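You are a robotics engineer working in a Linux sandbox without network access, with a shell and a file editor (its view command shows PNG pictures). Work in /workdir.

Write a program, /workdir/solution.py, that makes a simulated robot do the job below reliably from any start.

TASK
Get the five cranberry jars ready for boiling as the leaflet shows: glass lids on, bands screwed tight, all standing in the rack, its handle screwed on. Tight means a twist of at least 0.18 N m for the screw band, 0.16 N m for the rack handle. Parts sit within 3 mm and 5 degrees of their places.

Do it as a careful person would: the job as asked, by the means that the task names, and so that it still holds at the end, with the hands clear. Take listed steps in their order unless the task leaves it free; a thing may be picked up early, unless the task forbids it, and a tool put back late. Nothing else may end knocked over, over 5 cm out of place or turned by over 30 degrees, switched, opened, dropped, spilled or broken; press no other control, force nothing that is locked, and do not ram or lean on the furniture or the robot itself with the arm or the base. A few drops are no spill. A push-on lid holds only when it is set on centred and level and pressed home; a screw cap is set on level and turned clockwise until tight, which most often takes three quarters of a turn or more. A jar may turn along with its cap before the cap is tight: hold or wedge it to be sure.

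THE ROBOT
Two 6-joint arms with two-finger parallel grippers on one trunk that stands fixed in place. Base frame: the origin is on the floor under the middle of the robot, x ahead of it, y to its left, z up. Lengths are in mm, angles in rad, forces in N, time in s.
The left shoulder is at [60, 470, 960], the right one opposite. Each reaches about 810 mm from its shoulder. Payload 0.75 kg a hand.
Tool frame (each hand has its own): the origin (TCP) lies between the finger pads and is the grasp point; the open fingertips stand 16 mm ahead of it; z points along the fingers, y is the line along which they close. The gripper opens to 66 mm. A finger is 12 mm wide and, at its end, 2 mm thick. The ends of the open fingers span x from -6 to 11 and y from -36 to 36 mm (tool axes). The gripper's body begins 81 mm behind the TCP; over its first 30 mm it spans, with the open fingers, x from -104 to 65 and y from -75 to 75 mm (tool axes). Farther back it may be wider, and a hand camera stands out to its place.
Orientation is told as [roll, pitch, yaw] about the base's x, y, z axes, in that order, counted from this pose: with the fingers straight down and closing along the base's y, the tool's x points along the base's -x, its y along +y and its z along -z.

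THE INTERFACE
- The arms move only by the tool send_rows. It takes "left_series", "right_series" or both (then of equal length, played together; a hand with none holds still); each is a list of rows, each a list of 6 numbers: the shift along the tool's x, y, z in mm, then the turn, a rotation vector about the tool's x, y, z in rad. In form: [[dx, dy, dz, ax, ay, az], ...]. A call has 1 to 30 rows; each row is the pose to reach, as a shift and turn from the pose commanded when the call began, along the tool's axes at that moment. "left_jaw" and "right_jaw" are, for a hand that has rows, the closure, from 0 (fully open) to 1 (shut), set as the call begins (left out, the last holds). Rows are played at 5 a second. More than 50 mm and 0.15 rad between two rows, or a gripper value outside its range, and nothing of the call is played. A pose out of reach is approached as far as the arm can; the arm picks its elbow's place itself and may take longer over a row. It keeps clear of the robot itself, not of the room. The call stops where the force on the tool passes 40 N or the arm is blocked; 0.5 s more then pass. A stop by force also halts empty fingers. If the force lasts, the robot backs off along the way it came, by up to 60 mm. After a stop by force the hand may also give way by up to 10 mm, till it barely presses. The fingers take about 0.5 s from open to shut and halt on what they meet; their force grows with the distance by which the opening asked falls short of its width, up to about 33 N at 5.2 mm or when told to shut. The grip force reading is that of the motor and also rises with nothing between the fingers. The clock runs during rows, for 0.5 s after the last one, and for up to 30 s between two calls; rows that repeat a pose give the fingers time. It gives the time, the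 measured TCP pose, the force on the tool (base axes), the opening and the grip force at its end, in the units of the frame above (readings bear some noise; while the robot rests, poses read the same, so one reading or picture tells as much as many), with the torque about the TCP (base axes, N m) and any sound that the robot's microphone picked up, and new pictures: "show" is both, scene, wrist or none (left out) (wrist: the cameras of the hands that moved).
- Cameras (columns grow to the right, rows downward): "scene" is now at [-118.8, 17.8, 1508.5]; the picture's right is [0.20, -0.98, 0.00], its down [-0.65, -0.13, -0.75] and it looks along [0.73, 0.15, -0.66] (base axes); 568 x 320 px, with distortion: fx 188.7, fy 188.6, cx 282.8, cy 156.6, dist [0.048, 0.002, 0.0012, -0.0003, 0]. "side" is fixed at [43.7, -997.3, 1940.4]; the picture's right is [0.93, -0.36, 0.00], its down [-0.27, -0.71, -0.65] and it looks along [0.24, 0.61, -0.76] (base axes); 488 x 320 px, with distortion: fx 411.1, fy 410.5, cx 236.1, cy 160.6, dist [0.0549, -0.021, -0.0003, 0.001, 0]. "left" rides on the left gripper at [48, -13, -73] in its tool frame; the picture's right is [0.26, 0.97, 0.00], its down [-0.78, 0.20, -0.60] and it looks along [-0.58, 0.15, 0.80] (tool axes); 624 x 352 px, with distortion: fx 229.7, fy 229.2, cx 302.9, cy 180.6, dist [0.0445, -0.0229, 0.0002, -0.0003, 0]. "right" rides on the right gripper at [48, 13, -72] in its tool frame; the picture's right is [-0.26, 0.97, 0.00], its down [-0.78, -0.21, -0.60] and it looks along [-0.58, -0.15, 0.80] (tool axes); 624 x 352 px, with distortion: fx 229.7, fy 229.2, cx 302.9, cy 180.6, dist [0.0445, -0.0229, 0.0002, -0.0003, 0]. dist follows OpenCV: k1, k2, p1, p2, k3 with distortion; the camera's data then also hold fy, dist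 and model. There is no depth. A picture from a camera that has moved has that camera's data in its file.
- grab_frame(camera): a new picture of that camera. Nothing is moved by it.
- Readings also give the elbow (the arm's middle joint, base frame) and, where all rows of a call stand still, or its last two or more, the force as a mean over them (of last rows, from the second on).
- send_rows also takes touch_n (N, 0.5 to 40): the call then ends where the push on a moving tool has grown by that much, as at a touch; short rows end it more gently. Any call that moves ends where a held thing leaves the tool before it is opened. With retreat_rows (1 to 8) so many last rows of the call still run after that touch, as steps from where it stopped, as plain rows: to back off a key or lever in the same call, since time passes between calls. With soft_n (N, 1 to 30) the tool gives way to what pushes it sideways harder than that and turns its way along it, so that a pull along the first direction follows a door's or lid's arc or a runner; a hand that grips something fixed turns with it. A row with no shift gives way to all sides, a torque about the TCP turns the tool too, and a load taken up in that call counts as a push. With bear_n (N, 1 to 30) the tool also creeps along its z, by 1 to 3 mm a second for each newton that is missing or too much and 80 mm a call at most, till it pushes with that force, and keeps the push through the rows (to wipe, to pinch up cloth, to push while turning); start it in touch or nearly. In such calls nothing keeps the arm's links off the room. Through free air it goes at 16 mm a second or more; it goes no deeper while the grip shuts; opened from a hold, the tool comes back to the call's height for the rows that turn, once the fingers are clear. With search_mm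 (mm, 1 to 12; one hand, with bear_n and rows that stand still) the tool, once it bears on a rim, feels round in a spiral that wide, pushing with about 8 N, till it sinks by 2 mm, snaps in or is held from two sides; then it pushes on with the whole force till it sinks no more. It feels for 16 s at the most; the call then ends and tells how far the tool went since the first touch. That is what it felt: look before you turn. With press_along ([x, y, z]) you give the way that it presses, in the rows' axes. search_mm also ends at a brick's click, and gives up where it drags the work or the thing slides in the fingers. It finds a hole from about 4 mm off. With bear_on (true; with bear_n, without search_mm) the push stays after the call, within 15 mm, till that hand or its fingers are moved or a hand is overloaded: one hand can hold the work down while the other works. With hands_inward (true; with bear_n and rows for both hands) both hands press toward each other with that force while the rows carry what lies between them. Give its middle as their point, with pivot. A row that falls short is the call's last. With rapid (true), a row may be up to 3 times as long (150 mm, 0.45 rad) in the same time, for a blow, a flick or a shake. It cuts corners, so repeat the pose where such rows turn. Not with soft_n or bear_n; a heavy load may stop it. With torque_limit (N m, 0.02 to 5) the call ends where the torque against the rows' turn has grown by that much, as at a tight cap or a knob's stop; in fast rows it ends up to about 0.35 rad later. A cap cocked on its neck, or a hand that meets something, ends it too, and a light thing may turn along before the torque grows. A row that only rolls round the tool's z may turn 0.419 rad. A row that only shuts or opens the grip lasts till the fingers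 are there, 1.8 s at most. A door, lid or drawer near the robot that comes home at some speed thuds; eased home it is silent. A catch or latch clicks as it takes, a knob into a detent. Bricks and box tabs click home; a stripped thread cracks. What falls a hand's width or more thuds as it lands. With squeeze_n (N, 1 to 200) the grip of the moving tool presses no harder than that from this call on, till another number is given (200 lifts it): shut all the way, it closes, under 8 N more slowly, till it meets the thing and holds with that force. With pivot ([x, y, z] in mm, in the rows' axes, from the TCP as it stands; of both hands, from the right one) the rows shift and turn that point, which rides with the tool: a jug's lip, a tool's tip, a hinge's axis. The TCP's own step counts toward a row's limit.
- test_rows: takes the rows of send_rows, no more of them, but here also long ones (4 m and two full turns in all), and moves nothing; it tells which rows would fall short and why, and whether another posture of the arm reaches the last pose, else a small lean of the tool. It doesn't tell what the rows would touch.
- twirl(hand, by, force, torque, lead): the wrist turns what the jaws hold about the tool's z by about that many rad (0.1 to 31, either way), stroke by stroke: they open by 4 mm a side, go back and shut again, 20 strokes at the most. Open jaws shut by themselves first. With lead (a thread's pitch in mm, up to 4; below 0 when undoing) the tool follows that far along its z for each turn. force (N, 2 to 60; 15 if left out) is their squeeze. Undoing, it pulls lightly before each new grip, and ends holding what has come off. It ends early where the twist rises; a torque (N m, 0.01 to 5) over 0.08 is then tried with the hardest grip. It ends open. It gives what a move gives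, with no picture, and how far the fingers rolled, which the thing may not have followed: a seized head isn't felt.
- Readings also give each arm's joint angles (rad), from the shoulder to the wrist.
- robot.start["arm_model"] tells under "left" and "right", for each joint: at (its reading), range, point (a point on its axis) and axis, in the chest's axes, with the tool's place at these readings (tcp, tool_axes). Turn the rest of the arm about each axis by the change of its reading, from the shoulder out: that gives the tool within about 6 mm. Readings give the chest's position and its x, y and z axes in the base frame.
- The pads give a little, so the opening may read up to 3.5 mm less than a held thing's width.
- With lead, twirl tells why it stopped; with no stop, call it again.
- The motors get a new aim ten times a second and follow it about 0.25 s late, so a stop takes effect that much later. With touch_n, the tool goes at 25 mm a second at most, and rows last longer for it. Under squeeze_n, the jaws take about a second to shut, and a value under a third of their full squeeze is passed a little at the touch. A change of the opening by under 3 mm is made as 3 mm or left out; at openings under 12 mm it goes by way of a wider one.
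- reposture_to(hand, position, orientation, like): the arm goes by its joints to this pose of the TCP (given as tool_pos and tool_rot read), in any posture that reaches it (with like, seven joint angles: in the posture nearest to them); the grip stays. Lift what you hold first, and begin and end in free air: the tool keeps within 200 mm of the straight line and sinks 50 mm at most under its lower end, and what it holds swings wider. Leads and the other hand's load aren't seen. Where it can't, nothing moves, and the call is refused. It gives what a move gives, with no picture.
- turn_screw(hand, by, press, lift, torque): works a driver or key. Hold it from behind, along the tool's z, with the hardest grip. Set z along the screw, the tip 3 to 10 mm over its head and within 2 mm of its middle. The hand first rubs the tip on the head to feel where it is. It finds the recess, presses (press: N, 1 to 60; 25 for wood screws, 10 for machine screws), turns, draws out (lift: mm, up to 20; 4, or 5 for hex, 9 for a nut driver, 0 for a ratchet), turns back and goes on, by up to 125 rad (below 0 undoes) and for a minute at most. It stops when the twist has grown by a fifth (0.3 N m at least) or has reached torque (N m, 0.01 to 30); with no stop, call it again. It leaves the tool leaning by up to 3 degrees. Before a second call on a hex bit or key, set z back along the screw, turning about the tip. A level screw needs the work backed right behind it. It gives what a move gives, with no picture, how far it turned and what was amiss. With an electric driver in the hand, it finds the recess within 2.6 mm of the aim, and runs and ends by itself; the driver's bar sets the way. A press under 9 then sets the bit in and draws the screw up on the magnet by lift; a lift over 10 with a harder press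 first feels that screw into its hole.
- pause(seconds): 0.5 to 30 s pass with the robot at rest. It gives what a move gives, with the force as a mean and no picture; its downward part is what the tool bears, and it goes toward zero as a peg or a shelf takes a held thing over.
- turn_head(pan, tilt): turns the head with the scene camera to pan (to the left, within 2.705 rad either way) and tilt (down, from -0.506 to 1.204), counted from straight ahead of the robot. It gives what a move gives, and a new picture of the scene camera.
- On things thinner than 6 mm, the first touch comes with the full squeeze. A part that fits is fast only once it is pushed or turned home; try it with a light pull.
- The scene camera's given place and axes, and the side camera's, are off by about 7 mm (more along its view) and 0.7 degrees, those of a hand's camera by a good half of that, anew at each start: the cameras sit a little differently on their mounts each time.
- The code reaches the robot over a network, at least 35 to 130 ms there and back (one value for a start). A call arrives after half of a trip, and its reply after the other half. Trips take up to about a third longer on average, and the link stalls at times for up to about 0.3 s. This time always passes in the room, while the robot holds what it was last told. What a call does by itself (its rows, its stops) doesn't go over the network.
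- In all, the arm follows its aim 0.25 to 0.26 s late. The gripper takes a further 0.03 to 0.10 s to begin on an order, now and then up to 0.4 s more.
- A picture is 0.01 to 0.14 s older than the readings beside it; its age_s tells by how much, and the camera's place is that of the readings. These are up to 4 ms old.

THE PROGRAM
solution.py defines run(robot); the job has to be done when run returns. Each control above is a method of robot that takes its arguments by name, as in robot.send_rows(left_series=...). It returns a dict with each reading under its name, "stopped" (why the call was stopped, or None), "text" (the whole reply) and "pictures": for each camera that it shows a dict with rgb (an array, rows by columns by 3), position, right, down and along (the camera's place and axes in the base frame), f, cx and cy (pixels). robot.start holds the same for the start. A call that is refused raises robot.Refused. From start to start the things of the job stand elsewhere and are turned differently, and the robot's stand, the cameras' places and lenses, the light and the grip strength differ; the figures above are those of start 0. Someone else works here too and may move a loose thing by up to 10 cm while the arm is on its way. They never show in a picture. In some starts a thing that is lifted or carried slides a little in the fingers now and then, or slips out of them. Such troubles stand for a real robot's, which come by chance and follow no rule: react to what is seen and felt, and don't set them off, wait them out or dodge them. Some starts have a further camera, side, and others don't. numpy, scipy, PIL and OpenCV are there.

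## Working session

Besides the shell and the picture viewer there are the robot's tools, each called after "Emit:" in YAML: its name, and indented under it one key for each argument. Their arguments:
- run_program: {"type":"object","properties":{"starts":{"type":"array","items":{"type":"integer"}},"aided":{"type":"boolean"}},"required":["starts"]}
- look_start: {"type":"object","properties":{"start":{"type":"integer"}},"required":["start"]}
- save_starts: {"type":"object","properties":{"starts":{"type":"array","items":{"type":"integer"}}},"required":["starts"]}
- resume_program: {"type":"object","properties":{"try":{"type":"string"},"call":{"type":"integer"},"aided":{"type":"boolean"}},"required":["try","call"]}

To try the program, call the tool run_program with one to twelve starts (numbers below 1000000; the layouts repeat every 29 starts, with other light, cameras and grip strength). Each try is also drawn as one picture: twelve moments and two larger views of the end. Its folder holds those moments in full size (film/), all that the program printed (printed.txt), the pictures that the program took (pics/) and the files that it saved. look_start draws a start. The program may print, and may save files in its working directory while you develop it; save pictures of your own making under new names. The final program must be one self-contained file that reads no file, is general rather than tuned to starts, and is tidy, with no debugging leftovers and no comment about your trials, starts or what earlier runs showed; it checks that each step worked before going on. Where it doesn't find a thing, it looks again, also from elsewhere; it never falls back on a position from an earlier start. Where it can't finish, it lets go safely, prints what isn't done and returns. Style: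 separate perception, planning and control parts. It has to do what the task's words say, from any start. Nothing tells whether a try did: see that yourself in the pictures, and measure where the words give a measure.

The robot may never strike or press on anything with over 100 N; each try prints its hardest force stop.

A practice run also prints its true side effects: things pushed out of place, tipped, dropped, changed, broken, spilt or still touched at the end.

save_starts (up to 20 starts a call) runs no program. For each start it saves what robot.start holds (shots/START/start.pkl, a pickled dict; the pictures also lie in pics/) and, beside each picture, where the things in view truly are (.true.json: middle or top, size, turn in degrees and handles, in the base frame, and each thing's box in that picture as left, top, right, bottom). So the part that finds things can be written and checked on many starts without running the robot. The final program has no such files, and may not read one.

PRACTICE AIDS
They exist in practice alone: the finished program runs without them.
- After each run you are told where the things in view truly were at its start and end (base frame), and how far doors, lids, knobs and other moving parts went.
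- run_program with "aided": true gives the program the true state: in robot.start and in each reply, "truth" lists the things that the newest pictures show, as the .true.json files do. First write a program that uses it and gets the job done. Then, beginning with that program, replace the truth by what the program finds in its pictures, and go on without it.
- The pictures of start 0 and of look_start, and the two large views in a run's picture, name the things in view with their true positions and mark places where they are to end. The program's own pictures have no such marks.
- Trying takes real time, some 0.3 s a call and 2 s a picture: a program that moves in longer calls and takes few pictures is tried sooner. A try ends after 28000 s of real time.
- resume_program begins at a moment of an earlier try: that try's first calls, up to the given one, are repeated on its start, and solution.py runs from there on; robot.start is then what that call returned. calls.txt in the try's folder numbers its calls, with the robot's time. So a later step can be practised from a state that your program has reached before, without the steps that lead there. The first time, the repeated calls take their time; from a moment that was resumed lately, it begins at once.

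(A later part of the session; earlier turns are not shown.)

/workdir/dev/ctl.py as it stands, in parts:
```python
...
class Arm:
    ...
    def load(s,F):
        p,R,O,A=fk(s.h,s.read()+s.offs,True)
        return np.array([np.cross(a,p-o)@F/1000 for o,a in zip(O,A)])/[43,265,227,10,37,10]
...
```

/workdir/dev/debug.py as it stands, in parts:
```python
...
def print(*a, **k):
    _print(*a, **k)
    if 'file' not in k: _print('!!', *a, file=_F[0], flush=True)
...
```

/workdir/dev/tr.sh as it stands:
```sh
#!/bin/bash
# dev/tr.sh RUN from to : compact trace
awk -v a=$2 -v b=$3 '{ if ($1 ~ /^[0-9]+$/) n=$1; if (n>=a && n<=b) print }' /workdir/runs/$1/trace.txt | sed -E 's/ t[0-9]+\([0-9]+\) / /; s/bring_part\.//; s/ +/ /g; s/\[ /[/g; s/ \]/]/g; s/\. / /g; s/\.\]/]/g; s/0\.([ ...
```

View /workdir/runs/020_start3/film.png

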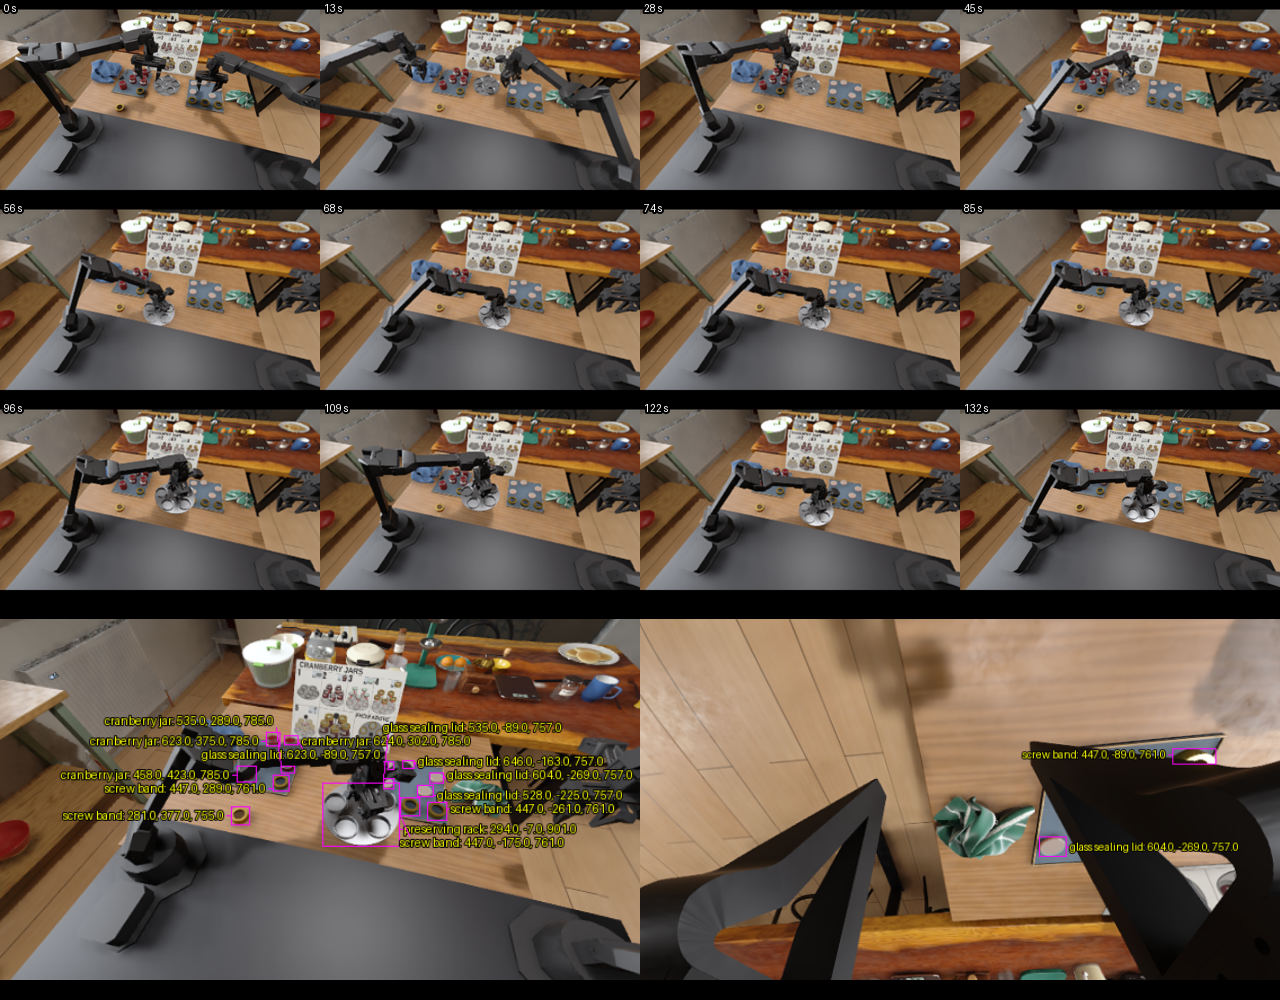

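```bash
cd /workdir; dev/tr.sh 020_start3 12 27; echo; dev/tr.sh 020_start1 12 36; for s in 12 22; do echo; grep -n "draw_rack" runs/020_start$s/trace.txt | cut -c1-170; done
```

```text
12 l survey.look [387.4 287.8 990.5] z(-.002 .001) F [4 -2 1] Tz .05 w 66.0 PIC 
 mount left [47.1 -15.1 -73.1] 0.9
 handle handle [645.4 479.1 765.8] ax(-.999 -.042) m.37
 SURVEY [('right', array([6., 1., -3., 0., -7., -28])), ('left', array([-18., 1., -4., 28., 30., 30]))] 
 lid [533.5 -85.8 751] ax(.000 .000) m.00 
 band [446.2 -87.1 751] ax(.000 .000) m.00 
 band [446.7 -173.2 751] ax(.000 .000) m.00 
 lid [603.5 -265.6 751] ax(.000 .000) m.00 
 lid [527.7 -222 751] ax(.000 .000) m.00 
 band [447.4 -259.4 751] ax(.000 .000) m.00 
 lid [645.4 -160.1 751] ax(.000 .000) m.00 
 lid [621.5 -84.8 751] ax(.000 .000) m.00 
 jar [620.9 305.2 751] ax(.000 .000) m.00 
 band [443.5 290.9 751] ax(.000 .000) m.00 
 jar [454.2 426 751] ax(.000 .000) m.00 
 jar [530.8 377.5 751] ax(.000 .000) m.00 
 jar [532.1 292.2 751] ax(.000 .000) m.00 
 jar [618.6 376.5 751] ax(.000 .000) m.00 
 rack [560.6 116 745.2] ax(.010 -.014) m.57 yaw1.4 
 handle [645.4 479.1 765.8] ax(-.999 -.042) m.37
STEP 12 draw_rack
13 l draw_rack.look [554.8 123.4 819.8] z(.113 -.082) F [-7 6 0] Tz .06 w 66.0 PIC 
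 rack True rack [561.3 116.4 745.1] ax(.003 -.002) m.42 yaw1.0 
14 l draw_rack.take.move [563.4 117.3 755.9] z(.116 -.082) F [-8 5 1] Tz .06 w 45.9 
15 l draw_rack.take.lower [562.7 116.2 750.8] z(.112 -.088) F [-4 4 4] Tz .01 w 45.9 
 lower off [1.4 -0.2 2.3]
16 l draw_rack.take.lower [562.7 116 750.8] z(.112 -.088) F [-5 4 2] Tz .02 w 46.2 
 lower off [1.4 -0.4 2.3]
17 l draw_rack.take.grip [563.2 116.5 750.7] z(.114 -.089) F [-3 4 3] Tz .07 w 21.4 
18 l draw_rack.move [315.3 118.5 751.5] z(.024 -.018) F [6 -2 -1] Tz -.02 w 21.1 
19 l draw_rack.move [315.9 13.9 751.4] z(.012 .000) F [-2 15 10] Tz -.06 w 21.1 
20 l draw_rack.relax [315.9 14.3 751.4] z(.012 .003) F [1 0 1] Tz -.03 w 21.1 
21 l draw_rack.grip [316.5 12.2 751.6] z(.016 -.006) F [0 -3 -1] Tz -.03 w 45.9 
22 l draw_rack.look_for_rack.look [306.5 30.3 960.3] z(.006 -.007) F [0 -0 -4] Tz .08 w 66.0 PIC 
 rack True rack [314.6 13 746.4] ax(.001 .006) m.39 yaw7.2 
!! Once more, as the rack did not follow the hand
23 l draw_rack.look [315.5 13.6 818.5] z(.002 -.001) F [1 -0 2] Tz .01 w 66.0 PIC 
 rack True rack [316 12.6 745.8] ax(-.003 -.006) m.44 yaw11.1 
24 l draw_rack.take.move [314.9 12 753.2] z(-.002 .004) F [-0 0 1] Tz -.01 w 45.9 
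25 l draw_rack.take.lower [315 14 750.2] z(.000 .011) F [-1 2 7] Tz -.03 w 45.9 
 lower off [-1 1.4 1.7]
26 l draw_rack.take.lower [316 12.6 750.3] z(.004 .003) F [-2 2 6] Tz .02 w 45.9 
 lower off [0 -0 1.8]
27 l draw_rack.take.grip [315.5 11.5 750.1] z(.009 .002) F [0 1 7] Tz -0.1 w 21.1 

12 l survey.look [387.4 289.2 992.1] z(-.005 .004) F [5 -3 1] Tz .08 w 66.0 PIC 
 mount left [49.8 -15.9 -78.4] .95
 handle handle [577.6 535 754.8] ax(.100 -.990) m.41
 SURVEY [('right', array([-0., -2., 1., 5., 24., -14])), ('left', array([-19., 0., -0., 42., 31., -1]))] 
 lid [529.1 -87.6 751] ax(.000 .000) m.00 
 band [442.4 -89.1 751] ax(.000 .000) m.00 
 lid [632.1 -172.3 751] ax(.000 .000) m.00 
 band [442.7 -175.2 751] ax(.000 .000) m.00 
 band [443 -261.6 751] ax(.000 .000) m.00 
 band [448.9 281.9 751] ax(.000 .000) m.00 
 lid [547.4 -249.1 751] ax(.000 .000) m.00 
 lid [641.5 -251 751] ax(.000 .000) m.00 
 jar [616.8 290.2 751] ax(.000 .000) m.00 
 jar [528.2 375.5 751] ax(.000 .000) m.00 
 jar [528.7 289.5 751] ax(.000 .000) m.00 
 band [440.9 376 751] ax(.000 .000) m.00 
 lid [617.7 -85.7 751] ax(.000 .000) m.00 
 jar [615.5 375.9 751] ax(.000 .000) m.00 
 jar [527.3 460.3 751] ax(.000 .000) m.00 
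 rack [565.7 94.1 745.1] ax(.009 -.003) m.67 yaw68.1 
 handle [577.6 535 754.8] ax(.100 -.990) m.41
STEP 12 draw_rack
13 l draw_rack.look [552.9 103.1 820.5] z(.177 -.134) F [-7 6 0] Tz .08 w 66.0 PIC 
 rack True rack [567 94.5 745.1] ax(.007 .007) m.51 yaw67.6 
14 l draw_rack.take.move [565.9 93.6 754.8] z(.176 -.132) F [-7 6 2] Tz .04 w 46.0 
15 l draw_rack.take.lower [568.9 93.6 751.4] z(.189 -.133) F [-8 6 4] Tz -.01 w 46.0 
 lower off [2 -0.9 2.9]
16 l draw_rack.take.lower [569.2 93.4 751.3] z(.183 -.128) F [-8 7 2] Tz -.01 w 46.0 
 lower off [2.2 -1 2.8]
17 l draw_rack.take.grip [569.3 92.8 750.9] z(.184 -.130) F [2 -2 8] Tz .01 w 21.4 
18 l draw_rack.move [313.9 95.1 751.6] z(.016 -.011) F [7 -6 1] Tz -.12 w 21.4 
19 l draw_rack.move [317.6 14.5 752.1] z(.012 .004) F [-2 12 8] Tz -.17 w 21.4 
20 l draw_rack.relax [317.6 14.9 752] z(.014 .007) F [0 -1 -1] Tz -.19 w 21.4 
21 l draw_rack.grip [317.8 14.3 752.2] z(.017 .004) F [1 -2 -2] Tz -.04 w 46.5 
22 l draw_rack.look_for_rack.look [309.6 30 959.8] z(.006 -.005) F [0 0 -2] Tz .04 w 66.0 PIC 
 rack True rack [315 16.5 746.7] ax(.002 -.002) m.64 yaw75.7 
!! Once more, as the rack did not follow the hand
23 l draw_rack.look [315.5 16.6 819.4] z(-.001 .003) F [-0 1 1] Tz .03 w 66.0 PIC 
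 rack True rack [315.2 15.7 746.6] ax(-.002 -.001) m.46 yaw75.8 
24 l draw_rack.take.move [314.5 17 752.7] z(-.000 .001) F [-0 1 2] Tz -.02 w 46.0 
25 l draw_rack.take.lower [315.1 16.1 751.4] z(.001 -.001) F [-1 3 8] Tz -.09 w 46.0 
 lower off [-0.1 0.3 2.9]
26 l draw_rack.take.lower [315.1 16.1 751.3] z(.002 -.003) F [0 2 9] Tz -.01 w 46.0 
 lower off [-0.1 0.3 2.8]
27 l draw_rack.take.grip [314.8 15.1 751.3] z(.002 -.007) F [-1 1 9] Tz .02 w 21.4 
28 l draw_rack.move [311.8 16 751.8] z(.015 -.014) F [7 -7 -3] Tz .18 w 21.4 
29 l draw_rack.move [311.8 11.4 751.6] z(.006 .008) F [-3 13 7] Tz -.01 w 21.4 
30 l draw_rack.relax [311.3 12.3 751.6] z(.002 .011) F [-1 4 -5] Tz .01 w 21.4 
31 l draw_rack.grip [312.6 11.8 751.9] z(.005 .007) F [0 -1 -0] Tz .02 w 46.5 
32 l draw_rack.look_for_rack.look [303 26.8 960.7] z(.001 -.006) F [1 -1 -1] Tz -.07 w 66.0 PIC 
 rack True rack [310 12.8 746.8] ax(.001 -.001) m.62 yaw74.4 
STEP 32 bring_part 1
33 l fetch.look [530.1 293.3 838.4] z(-.001 .000) F [-5 2 2] Tz .06 w 66.0 PIC 
 measure jar [529.7 289.5 751] ax(.000 .000) m.58 
34 l fetch.pick_up.take.move [529.6 288.6 794.2] z(.002 .004) F [1 -0 2] Tz -.08 w 66.0 
35 l fetch.pick_up.take.lower [529 289.2 788.8] z(.005 .009) F [0 0 2] Tz .02 w 66.0 
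 lower off [-0.7 -0.3 -0.2]
36 l fetch.pick_up.take.grip [529 289.4 788.7] z(.005 .009) F [-1 0 5] Tz 0.0 w 52.4 

35:STEP 12 draw_rack
36:13 l t44(94) draw_rack.look n10 tip [562.1 139.8 822.8] z(0.104 -0.068) q6 0.01 F [-8.  6.  1.] Tz 0.03 w 65.9 PIC 
38:14 l t46(97) draw_rack.take.move n7 tip [568.3 132.  754.1] z(0.108 -0.066) q6 0.01 F [-8.  6.  2.] Tz -0.03 w 46.0  
39:15 l t48(100) draw_rack.take.lower n5 tip [568.9 130.2 750.9] z(0.106 -0.070) q6 0.01 F [-2.  2.  1.] Tz 0.03 w 46.0  
41:16 l t49(102) draw_rack.take.lower n4 tip [566.7 131.2 750.3] z(0.094 -0.064) q6 0.00 F [-2.  2.  4.] Tz 0.05 w 46.0  
43:17 l t50(105) draw_rack.take.grip n3 tip [566.7 131.5 750.3] z(0.096 -0.061) q6 0.01 F [-5.  5.  4.] Tz -0.12 w 21.6  
44:18 l t55(115) draw_rack.move n19 tip [309.6 131.4 749.2] z(0.006 -0.005) q6 0.37 F [ 7. -4. -5.] Tz -0.11 w 21.6  
45:19 l t57(124) draw_rack.move n10 tip [311.6  11.8 748.4] z(-0.001 0.012) q6 0.51 F [-4. 13.  7.] Tz -0.1 w 21.4  
46:20 l t58(128) draw_rack.relax n2 tip [310.9  12.5 748.7] z(-0.005 0.016) q6 0.51 F [-2.  4. -5.] Tz -0.07 w 21.4  
47:21 l t59(130) draw_rack.grip n2 tip [311.2  11.4 749.1] z(-0.004 0.011) q6 0.51 F [-1.  0. -1.] Tz 0.02 w 46.4  
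48:22 l t62(134) draw_rack.look_for_rack.look n10 tip [304.   23.7 960.8] z(0.001 -0.002) q6 0.01 F [-0. -2. -2.] Tz 0.08 w 65.9 PIC 

33:STEP 12 draw_rack
34:13 l t45(101) draw_rack.look n13 tip [492.4  20.7 817.6] z(0.207 -0.213) q6 -0.00 F [-6.  7.  1.] Tz 0.09 w 66.0 PIC 
36:14 l t48(105) draw_rack.take.move n8 tip [507.5  -2.8 754.4] z(0.229 -0.243) q6 -0.00 F [-6.  5.  2.] Tz 0.01 w 46.1  
37:15 l t49(107) draw_rack.take.lower n5 tip [509.7  -5.6 751.3] z(0.232 -0.249) q6 -0.01 F [-8.  8.  6.] Tz 0.07 w 46.1  
39:16 l t51(110) draw_rack.take.lower n4 tip [508.5  -5.  751.3] z(0.227 -0.245) q6 -0.00 F [ 2. -2.  4.] Tz 0.04 w 46.1  
41:17 l t52(114) draw_rack.take.grip n3 tip [509.2  -4.8 751.7] z(0.225 -0.245) q6 -0.00 F [-2.  2.  4.] Tz 0.09 w 21.2  
42:18 l t56(121) draw_rack.move n15 tip [312.3  -1.3 750.7] z(0.014 -0.004) q6 -0.12 F [ 7. -6. -4.] Tz 0.12 w 21.1  
43:19 l t56(123) draw_rack.move n1 tip [307.5   3.  750.7] z(0.013 -0.009) q6 -0.12 F [ 6. -8. -3.] Tz 0.07 w 21.1  
44:20 l t57(126) draw_rack.relax n2 tip [306.5   4.6 750.9] z(0.008 -0.002) q6 -0.13 F [-4.  7. -5.] Tz 0.04 w 21.1  
45:21 l t58(128) draw_rack.grip n2 tip [308.1   2.5 751.6] z(0.014 -0.009) q6 -0.13 F [-1.  1. -1.] Tz -0.03 w 46.1  
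46:22 l t61(133) draw_rack.look_for_rack.look n10 tip [298.4  18.4 961.6] z(0.005 -0.006) q6 -0.00 F [-1.  0. -3.] Tz -0.05 w 66.0 PIC 
```

```bash
cd /workdir && dev/tr.sh 020_start3 27 38; dev/tr.sh 020_start3 58 64; python3 - <<'E'
import pickle
L=pickle.load(open('/workdir/runs/020_start3/log.pkl','rb'))
for i in range(27,35):
    t,kw,r=L[i]; print(i,t,{k:v for k,v in kw.items() if 'series' not in k},r['left_grip_width'],r['left_grasp_force'],r['stopped'], [l for l in r['text'].split('\n') if not l.startswith(('left','right','chest','head','clock'))])
E
```

```text
27 l draw_rack.take.grip [315.5 11.5 750.1] z(.009 .002) F [0 1 7] Tz -0.1 w 21.1 
28 l draw_rack.move [309.8 14.6 750.5] z(.009 -.008) F [6 -7 -4] Tz .33 w 21.1 
29 l draw_rack.move [307.8 12.3 750.3] z(-.001 .010) F [-4 12 5] Tz .12 w 21.1 
30 l draw_rack.relax [307.7 12.4 750.4] z(-.001 .010) F [1 -1 -2] Tz .14 w 21.1 
31 l draw_rack.grip [307.7 12.3 750.4] z(-.001 .010) F [1 -0 -1] Tz .02 w 45.9 
32 l draw_rack.look_for_rack.look [296.6 29.4 947.5] z(-.008 .024) F [0 -1 -10] Tz -.06 w 59.7 PIC 
 rack False rack [307.8 12.3 745] ax(-.003 -.006) m.44 yaw0.0 
33 l draw_rack.look_for_rack.look [377.5 29 958.3] z(.006 -.015) F [-6 9 -10] Tz .01 w 59.7 PIC 
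 rack False rack [307.8 12.3 745] ax(-.003 -.006) m.44 yaw0.0 
34 l draw_rack.look_for_rack.look [296.1 107.5 954.1] z(-.007 .007) F [3 -7 -7] Tz -.03 w 59.7 PIC 
 rack False rack [307.8 12.3 745] ax(-.003 -.006) m.44 yaw0.0 
35 l draw_rack.look_for_rack.look [299.2 -52.2 961.3] z(.067 -.144) F [-5 10 -8] Tz .04 w 59.7 PIC 
 rack False rack [307.8 12.3 745] ax(-.003 -.006) m.44 yaw0.0 
!! Once more, as the rack is not where it was
36 l draw_rack.look [308.1 10.8 822.7] z(.004 -.011) F [-1 0 -6] Tz .03 w 59.7 PIC 
 rack False rack [307.8 12.3 745] ax(-.003 -.006) m.44 yaw0.0 
37 l draw_rack.look_for_rack.look [298.9 29.2 956] z(-.003 .007) F [1 -1 -10] Tz -.06 w 59.7 PIC 
 rack False rack [307.8 12.3 745] ax(-.003 -.006) m.44 yaw0.0 
38 l draw_rack.look_for_rack.look [378.9 27.8 962.4] z(.015 -.018) F [-6 10 -9] Tz -.08 w 59.7 PIC 
 rack False rack [307.8 12.3 745] ax(-.003 -.006) m.44 yaw0.0 
58 l draw_rack.look_for_rack.look [379.6 28.7 961.9] z(.013 -.017) F [-7 9 -10] Tz .03 w 60.1 PIC 
 rack False rack [307.8 12.3 745] ax(-.003 -.006) m.44 yaw0.0 
59 l draw_rack.look_for_rack.look [296 107.8 957] z(-.003 .004) F [4 -7 -6] Tz -.04 w 60.1 PIC 
 rack False rack [307.8 12.3 745] ax(-.003 -.006) m.44 yaw0.0 
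60 l draw_rack.look_for_rack.look [299.7 -53 961.8] z(.070 -.142) F [-4 11 -9] Tz 0.0 w 60.1 PIC 
 rack False rack [307.8 12.3 745] ax(-.003 -.006) m.44 yaw0.0 
!! Once more, as the rack is not where it was
!! Stopping, as the rack is not where it was
61 l leave.grip [299.9 -53.2 961.9] z(.070 -.142) F [-5 10 -9] Tz .02 w 60.1 
62 l leave.park [293.4 -6.7 897.4] z(.008 -.014) F [-4 7 -8] Tz -.02 w 60.1 STOP stopped in row 4 (left hand): the force on the tool passed its limit at 40 N (the readings are from after the
63 r leave.grip [286.7 -438.6 1002.3] z(-.008 -.001) F [-0 0 -0] Tz -.02 w 66.0 
!! Not done: 5 jars to stand in the rack, 5 lids to put on, 5 bands to put on, 5 bands to screw tight, 1 handle to screw on
27 draw_rack.take.grip {'left_jaw': 1.0} 21.1 32.9 None []
28 draw_rack.move {} 21.1 33.3 None []
29 draw_rack.move {} 21.1 32.6 None []
30 draw_rack.relax {} 21.1 32.7 None []
31 draw_rack.grip {'left_jaw': 0.303030303030303} 45.9 0.0 None []
32 draw_rack.look_for_rack.look {'show': 'wrist', 'left_jaw': 0.0} 59.7 0.0 None []
33 draw_rack.look_for_rack.look {'show': 'wrist', 'left_jaw': 0.0} 59.7 0.1 None []
34 draw_rack.look_for_rack.look {'show': 'wrist', 'left_jaw': 0.0} 59.7 0.0 None []
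```

```bash
cd /workdir && for s in 1 12 22; do echo == $s; grep -n -B1 '^!!' runs/020_start$s/trace.txt | grep -v '^--' | cut -c1-110 | grep -v '!!' | awk '{print $1,$2,$4,$5}' | tr '\n' ';'; echo; grep STEP runs/020_start$s/trace.txt | awk '{printf "%s:%s%s ",$2,substr($3,1,9),$4}'; echo; done
cat > dev/strokes.py <<'E'
import sys,re
for run in sys.argv[1:]:
    line=''; q0=0
    for l in open(f'/workdir/runs/{run}/trace.txt'):
        m=re.match(r'(\d+) (\w) \S+ (\S+) n\d+ tip \[\s*(\S+)\s+(\S+)\s+(\S+)\s*\] .* q6 (\S+) F \[\s*\S+\s+\S+\s+(\S+)\s*\] Tz (\S+) w (\S+)(.*)',l)
        if not m:
            if line and l.startswith('    part') and 'let_go' in t: line+=' => '+l.split('rel')[1].strip()
            continue
        i,h,t,x,y,z,q,F,T,w,rest=m.groups(); z=float(z); q=float(q); F=float(F); T=float(T); n=t.split('.')[-1]
        if not t.startswith(('tighten','set_handle.stroke','set_handle.hoist')): continue
        if t.endswith('take.grip') or (t.startswith('set_') and 'set_' not in line): print(line); line=f'{i} {h} {t[:9]} z{z:.1f} w{w}'
        elif t.endswith('regrip.grip') and float(w)<(56 if 'band' in t else 40): line+=f'\n      regrip z{z:.1f} w{w}'
        if n=='press': line+=f' P{F:.0f}@{z%100:.1f}'
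        elif t.endswith('stroke.roll'): line+=f' R{abs(q-q0):.1f}@{z%100:.1f},{F:.0f},{T:.2f}'+('!' if 'STOP' in rest else '')
        elif t.endswith('wrench.roll'): line+=f' W{abs(q-q0):.2f},{T:.2f}'+('!' if 'STOP' in rest else '')
        elif t.endswith('wrench.relax'): line+=f' end@{z%100:.1f}'
        elif t=='set_handle.hoist': line+=f' pull {F:.0f}@{z%100:.1f}'
        q0=q
    print(line)
E
python3 dev/strokes.py 020_start1 020_start12 020_start22
```

```text
== 1
49- rack rack [315.;72-37 l bring_part.insert.aim_at_well.look n20;136-73 l bring_part.fetch.look n4;461- part None rel;719-487 l leave.grip n2;
0:survey 12:draw_rack 32:bring_par1 50:bring_par1 61:bring_par1 71:bring_par1 83:bring_par1 93:bring_par2 106:bring_par2 125:bring_par2 134:bring_par2 154:bring_par2 163:bring_par3 172:bring_par3 182:bring_par3 194:bring_par3 204:bring_par3 215:tighten_b0 253:tighten_b1 294:tighten_b4 334:tighten_b2 364:tighten_b3 418:set_handl 448:tighten_hright 
== 12
131-68 l bring_part.insert.aim_at_well.look n22;156-83 r bring_part.fetch.look n5;176-97 r bring_part.insert.aim_at_well.look n13;222-124 r bring_part.set_aside n24;323-188 r bring_part.insert.hoist n3;337-198 r bring_part.insert.aim_at_well.look n16;873-581 l leave.grip n2;
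0:survey 12:draw_rack 22:bring_par1 32:bring_par1 43:bring_par1 53:bring_par1 63:bring_par1 80:bring_par2 108:bring_par2 119:bring_par2 210:bring_par2 228:bring_par2 256:bring_par3 267:bring_par3 278:bring_par3 307:bring_par3 318:bring_par3 327:tighten_b1 364:tighten_b2 399:tighten_b0 432:tighten_b3 474:tighten_b4 511:set_handl 542:tighten_hright 
== 22
93-48 l bring_part.insert.aim_at_well.look n19;210-115 r bring_part.insert.aim_at_well.look n19;251-139 l bring_part.fetch.look n5;277-154 l bring_part.fetch.look n8;639-424 l set_handle.fetch_handle.look n20;663-438 l set_handle.fetch_handle.look n10;687-452 l set_handle.fetch_handle.look n24;718-469 l set_handle.fetch_handle.look n12;745-484 l set_handle.fetch_handle.look n12;843-563 l leave.grip n2;
0:survey 12:draw_rack 22:bring_par1 32:bring_par1 42:bring_par1 61:bring_par1 71:bring_par1 81:bring_par2 91:bring_par2 101:bring_par2 110:bring_par2 126:bring_par2 136:bring_par3 151:bring_par3 164:bring_par3 176:bring_par3 189:bring_par3 206:tighten_b1 248:tighten_b2 285:tighten_b0 326:tighten_b3 364:tighten_b4 414:set_handl 520:tighten_hright 

220 l tighten_b z816.6 w55.0 P13@16.5 R2.7@14.6,8,0.08 P16@14.3 R2.6@12.0,12,0.08
      regrip z816.7 w55.2 P17@16.4 R2.7@14.4,12,0.22 R2.6@13.6,10,0.27
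      regrip z814.5 w54.5 P10@14.3 P15@14.2 R0.6@13.6,0,-0.10! P12@13.4 P18@13.3 W0.02,-0.10! P16@13.1 P18@13.0 W0.01,0.47 end@13.2 => [-0.8  0.3 -0.5]
257 l tighten_b z815.8 w55.0 P13@15.7 R2.7@14.0,9,0.06 P16@13.9 R2.6@11.7,16,0.07
      regrip z816.6 w53.8 P16@16.5 R2.7@14.3,12,0.36 P18@14.2 W0.06,-0.15! P17@14.1 W0.02,0.38 end@14.3 => None
283 l tighten_b z816.2 w54.7 P13@16.1 R0.6@14.5,0,-0.12! P14@14.4 P19@14.4 W0.03,-0.08! P18@14.2 W0.03,0.35 end@14.4 => [-0.2  0.9 -0.8]
298 l tighten_b z815.6 w54.7 P13@15.5 R2.7@13.9,10,0.14 P13@12.7 R2.6@10.4,13,0.10
      regrip z815.8 w54.7 P15@15.6 R2.7@13.2,13,0.18 R2.6@10.5,9,0.26
      regrip z813.3 w54.7 P14@13.0 R0.6@11.5,0,-0.04!
      regrip z816.2 w54.1 P15@15.8 P16@15.7 W0.05,-0.11! P19@15.5 W0.03,0.37 end@16.3 => [-0.9  1.3  0.3]
341 r tighten_b z815.1 w55.2 P13@14.5 R2.7@13.2,8,0.06 P15@13.0 R2.5@10.8,17,0.08
      regrip z816.2 w55.0 P17@16.0 R2.7@14.4,-0,-0.06! P14@14.2 P18@14.1 W0.03,-0.09! P19@14.1 W0.02,0.31 W0.02,0.34 end@14.1 => [-0.8  2.2 -1.6]
369 r tighten_b z816.3 w54.3 P13@16.1 R2.7@14.1,11,0.05 P14@14.0 R2.5@12.0,11,0.04
      regrip z815.4 w55.0 P14@14.9 R2.7@13.3,8,0.23 P16@13.1 R1.1@10.1,1,-0.10!
      regrip z819.2 w55.0 P18@18.2 W0.05,-0.06! P18@16.6 W0.03,0.22 W0.01,0.30 W0.02,0.21 W0.01,0.25 W0.01,0.30 W0.01,0.28 W0.01,0.29 W0.02,0.28 end@14.9 P11@14.7 P12@14.6 R0.7@14.4,0,-0.13! P14@14.3 P17@14.2 W0.01,-0.12! P17@14.1 W0.02,0.31 W0.02,0.34 end@14.4 => [-2.9  1.8 -0.9]
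441 r set_handl z864.5 w32.4 P6@64.5 R2.7@63.9,4,0.09 R2.6@63.0,7,0.10 pull -12@63.2
454 r tighten_h z860.1 w32.4 P8@60.1 R2.7@59.5,9,0.09 R2.6@58.8,6,0.08
      regrip z860.8 w32.4 P9@60.7 R2.7@60.1,3,0.06 P9@60.0 R2.6@59.7,11,0.07
      regrip z862.2 w32.4 P5@62.1 R2.7@62.0,2,-0.06! P6@62.0 P3@62.0 W0.04,-0.37! P4@62.0 P10@61.9 W0.02,0.34 end@62.0

332 l tighten_b z815.8 w55.4 P15@15.7 R2.8@13.1,12,0.09 R2.6@10.9,11,0.14
      regrip z818.8 w54.8 P13@17.9 R2.7@14.6,11,0.29 P15@14.1 R2.6@10.6,7,0.30
      regrip z816.7 w53.8 P16@15.7 R0.6@14.3,-1,-0.07! P15@14.1 P18@14.1 W0.04,-0.10! P17@14.2 W0.01,0.37 end@14.4 => [-1.8 -2.1 -1.6]
368 l tighten_b z816.2 w53.8 P14@16.1 R2.8@14.2,11,0.06 P17@13.7 R2.6@11.8,12,0.11
      regrip z815.7 w54.8 P10@15.0 P14@14.7 R2.7@10.5,11,0.22 P14@10.4 R2.6@6.6,8,0.38
      regrip z817.5 w54.2 P15@16.0 P16@13.2 W0.06,-0.15! P17@11.9 W0.02,0.36 end@11.4 => [-0.8 -0.4 -2. ]
403 l tighten_b z813.0 w55.4 P13@12.6 R2.7@11.4,9,0.10 P14@10.3 R2.6@6.9,11,0.03
      regrip z817.6 w55.0 P12@16.8 R2.7@14.1,10,0.24 P15@13.4 R2.6@5.0,9,0.34
      regrip z816.8 w53.8 P19@16.1 W0.03,-0.11! P18@15.8 W0.01,0.39 end@17.4 => [-0.7 -2.8 -1.7]
440 r tighten_b z818.0 w55.4 P14@17.8 R2.7@14.0,11,0.10 P14@13.5 R2.6@9.6,11,0.03
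      regrip z817.9 w55.2 P13@17.9 R2.7@15.7,10,0.24 P16@15.6 R2.6@8.9,5,0.19
      regrip z819.2 w54.6 P12@19.0 R1.9@15.7,2,-0.06! P14@15.8 P19@15.8 W0.03,-0.07! P16@15.6 W0.02,0.35 end@15.5 => [-0.3  1.2  0.7]
478 r tighten_b z817.0 w53.5 P14@16.8 R2.7@15.3,10,0.05 P15@15.3 R2.6@13.4,14,0.04
      regrip z814.4 w54.6 P12@13.8 R2.7@11.3,5,0.23 P16@11.2 R0.8@7.6,-0,-0.09!
      regrip z818.8 w54.8 P16@16.3 P16@13.3 W0.04,-0.10! P15@10.3 P15@7.6 W0.02,0.23 W0.01,0.31 W0.01,0.29 W0.02,0.37 end@5.0 => [-1.5 -0.3  0.1]
535 r set_handl z869.9 w32.1 R2.6@69.9,1,0.08 P5@69.9 R2.6@69.3,13,0.04 pull -1@69.3
548 r tighten_h z860.9 w32.8 P8@60.8 R2.7@60.6,8,0.07 R2.7@59.9,8,0.08
      regrip z862.7 w32.5 P6@62.7 R2.7@62.5,3,0.12 P8@62.4 R2.6@61.3,9,0.10
      regrip z863.8 w32.5 P8@63.8 R2.7@63.5,-1,-0.30! P8@63.5 W0.04,-0.35! P11@63.5 W0.03,0.35 end@63.4

211 l tighten_b z815.6 w54.7 P14@15.4 R2.7@14.1,11,0.06 P15@12.3 R2.6@10.6,14,0.06
      regrip z817.1 w54.1 P16@15.7 R2.7@13.2,12,0.27 R2.6@12.1,12,0.30
      regrip z816.2 w54.4 P13@15.3 R0.6@12.8,0,-0.08! P15@12.6 P18@12.5 W0.04,-0.10! P16@12.0 P18@11.8 W0.03,0.32 W0.00,0.18 W0.03,0.30 W0.00,0.31 W0.02,0.37 end@10.9 => [-0.1  1.1  0.7]
252 l tighten_b z816.3 w53.7 P15@16.1 R2.7@15.0,13,0.08 R2.6@12.9,10,0.12
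      regrip z817.6 w54.6 P13@17.4 R2.7@14.4,9,0.23 P18@14.2 R0.7@11.9,2,-0.13!
      regrip z820.2 w55.4 P17@19.8 W0.22,-0.07! P14@14.1 P20@14.1 W0.02,0.20 W0.02,0.32 W0.01,0.27 W0.01,0.33 end@12.8 => [-1.3  1.2  0.8]
293 r tighten_b z813.0 w55.3 P16@12.5 R2.7@10.5,12,0.09 R2.6@8.2,12,0.07
      regrip z819.1 w54.7 P14@18.8 R2.7@16.0,14,0.08 R2.6@13.6,11,0.31
      regrip z820.0 w53.6 P11@19.7 P15@19.7 R0.5@17.8,-1,-0.05! P14@17.3 P17@17.3 W0.03,-0.05! P19@17.1 W0.01,0.29 W0.02,0.40 end@17.0 => [-1.6  1.1  0.7]
330 r tighten_b z816.2 w54.1 P14@16.2 R2.7@14.5,9,0.06 P14@14.2 R2.6@12.4,15,0.09
      regrip z816.6 w53.7 P13@16.5 R2.7@14.4,10,0.16 P16@14.3 R2.6@11.5,13,0.31
      regrip z820.0 w53.9 P14@19.7 R0.7@16.9,-2,-0.05! P15@16.8 P16@16.7 W0.04,-0.10! P16@16.1 W0.02,0.34 end@16.2 => [-1.5  2.2  1.6]
369 r tighten_b z816.2 w55.3 P14@16.0 R2.7@14.4,10,0.05 P14@14.3 R2.5@12.5,16,0.10
      regrip z814.8 w54.7 P13@14.2 R2.7@13.0,8,0.23 P14@12.9 R2.6@9.9,11,0.23
      regrip z820.3 w53.6 P17@20.0 R2.7@14.4,12,0.25 R2.6@14.2,10,0.26
      regrip z817.3 w54.1 P9@17.0 P14@16.7 R0.6@15.0,0,-0.14! P13@14.9 P21@14.8 W0.03,-0.15! P16@14.6 W0.03,0.31 W0.01,0.31 W0.00,0.22 W0.02,0.45 end@14.8 => [-3.   0.8  1.2]
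512 r set_handl z859.1 w32.5 P9@59.1 R2.7@56.5,3,0.07 P10@56.5 R2.5@53.1,8,0.08 pull -9@53.0
526 r tighten_h z860.6 w32.6 R2.7@60.4,0,0.07 P5@60.3 R2.5@59.4,11,0.12
      regrip z861.5 w32.5 P4@61.5 R2.8@60.7,2,0.07 P11@60.7 P9@60.7 R2.6@59.7,8,0.08
      regrip z860.5 w32.5 P6@60.5 R2.7@60.1,2,0.29 P11@60.0 P4@60.0 R0.4@59.8,0,-0.39! P7@59.8 W0.04,-0.35! P8@59.8 W0.04,0.37 end@59.8
```

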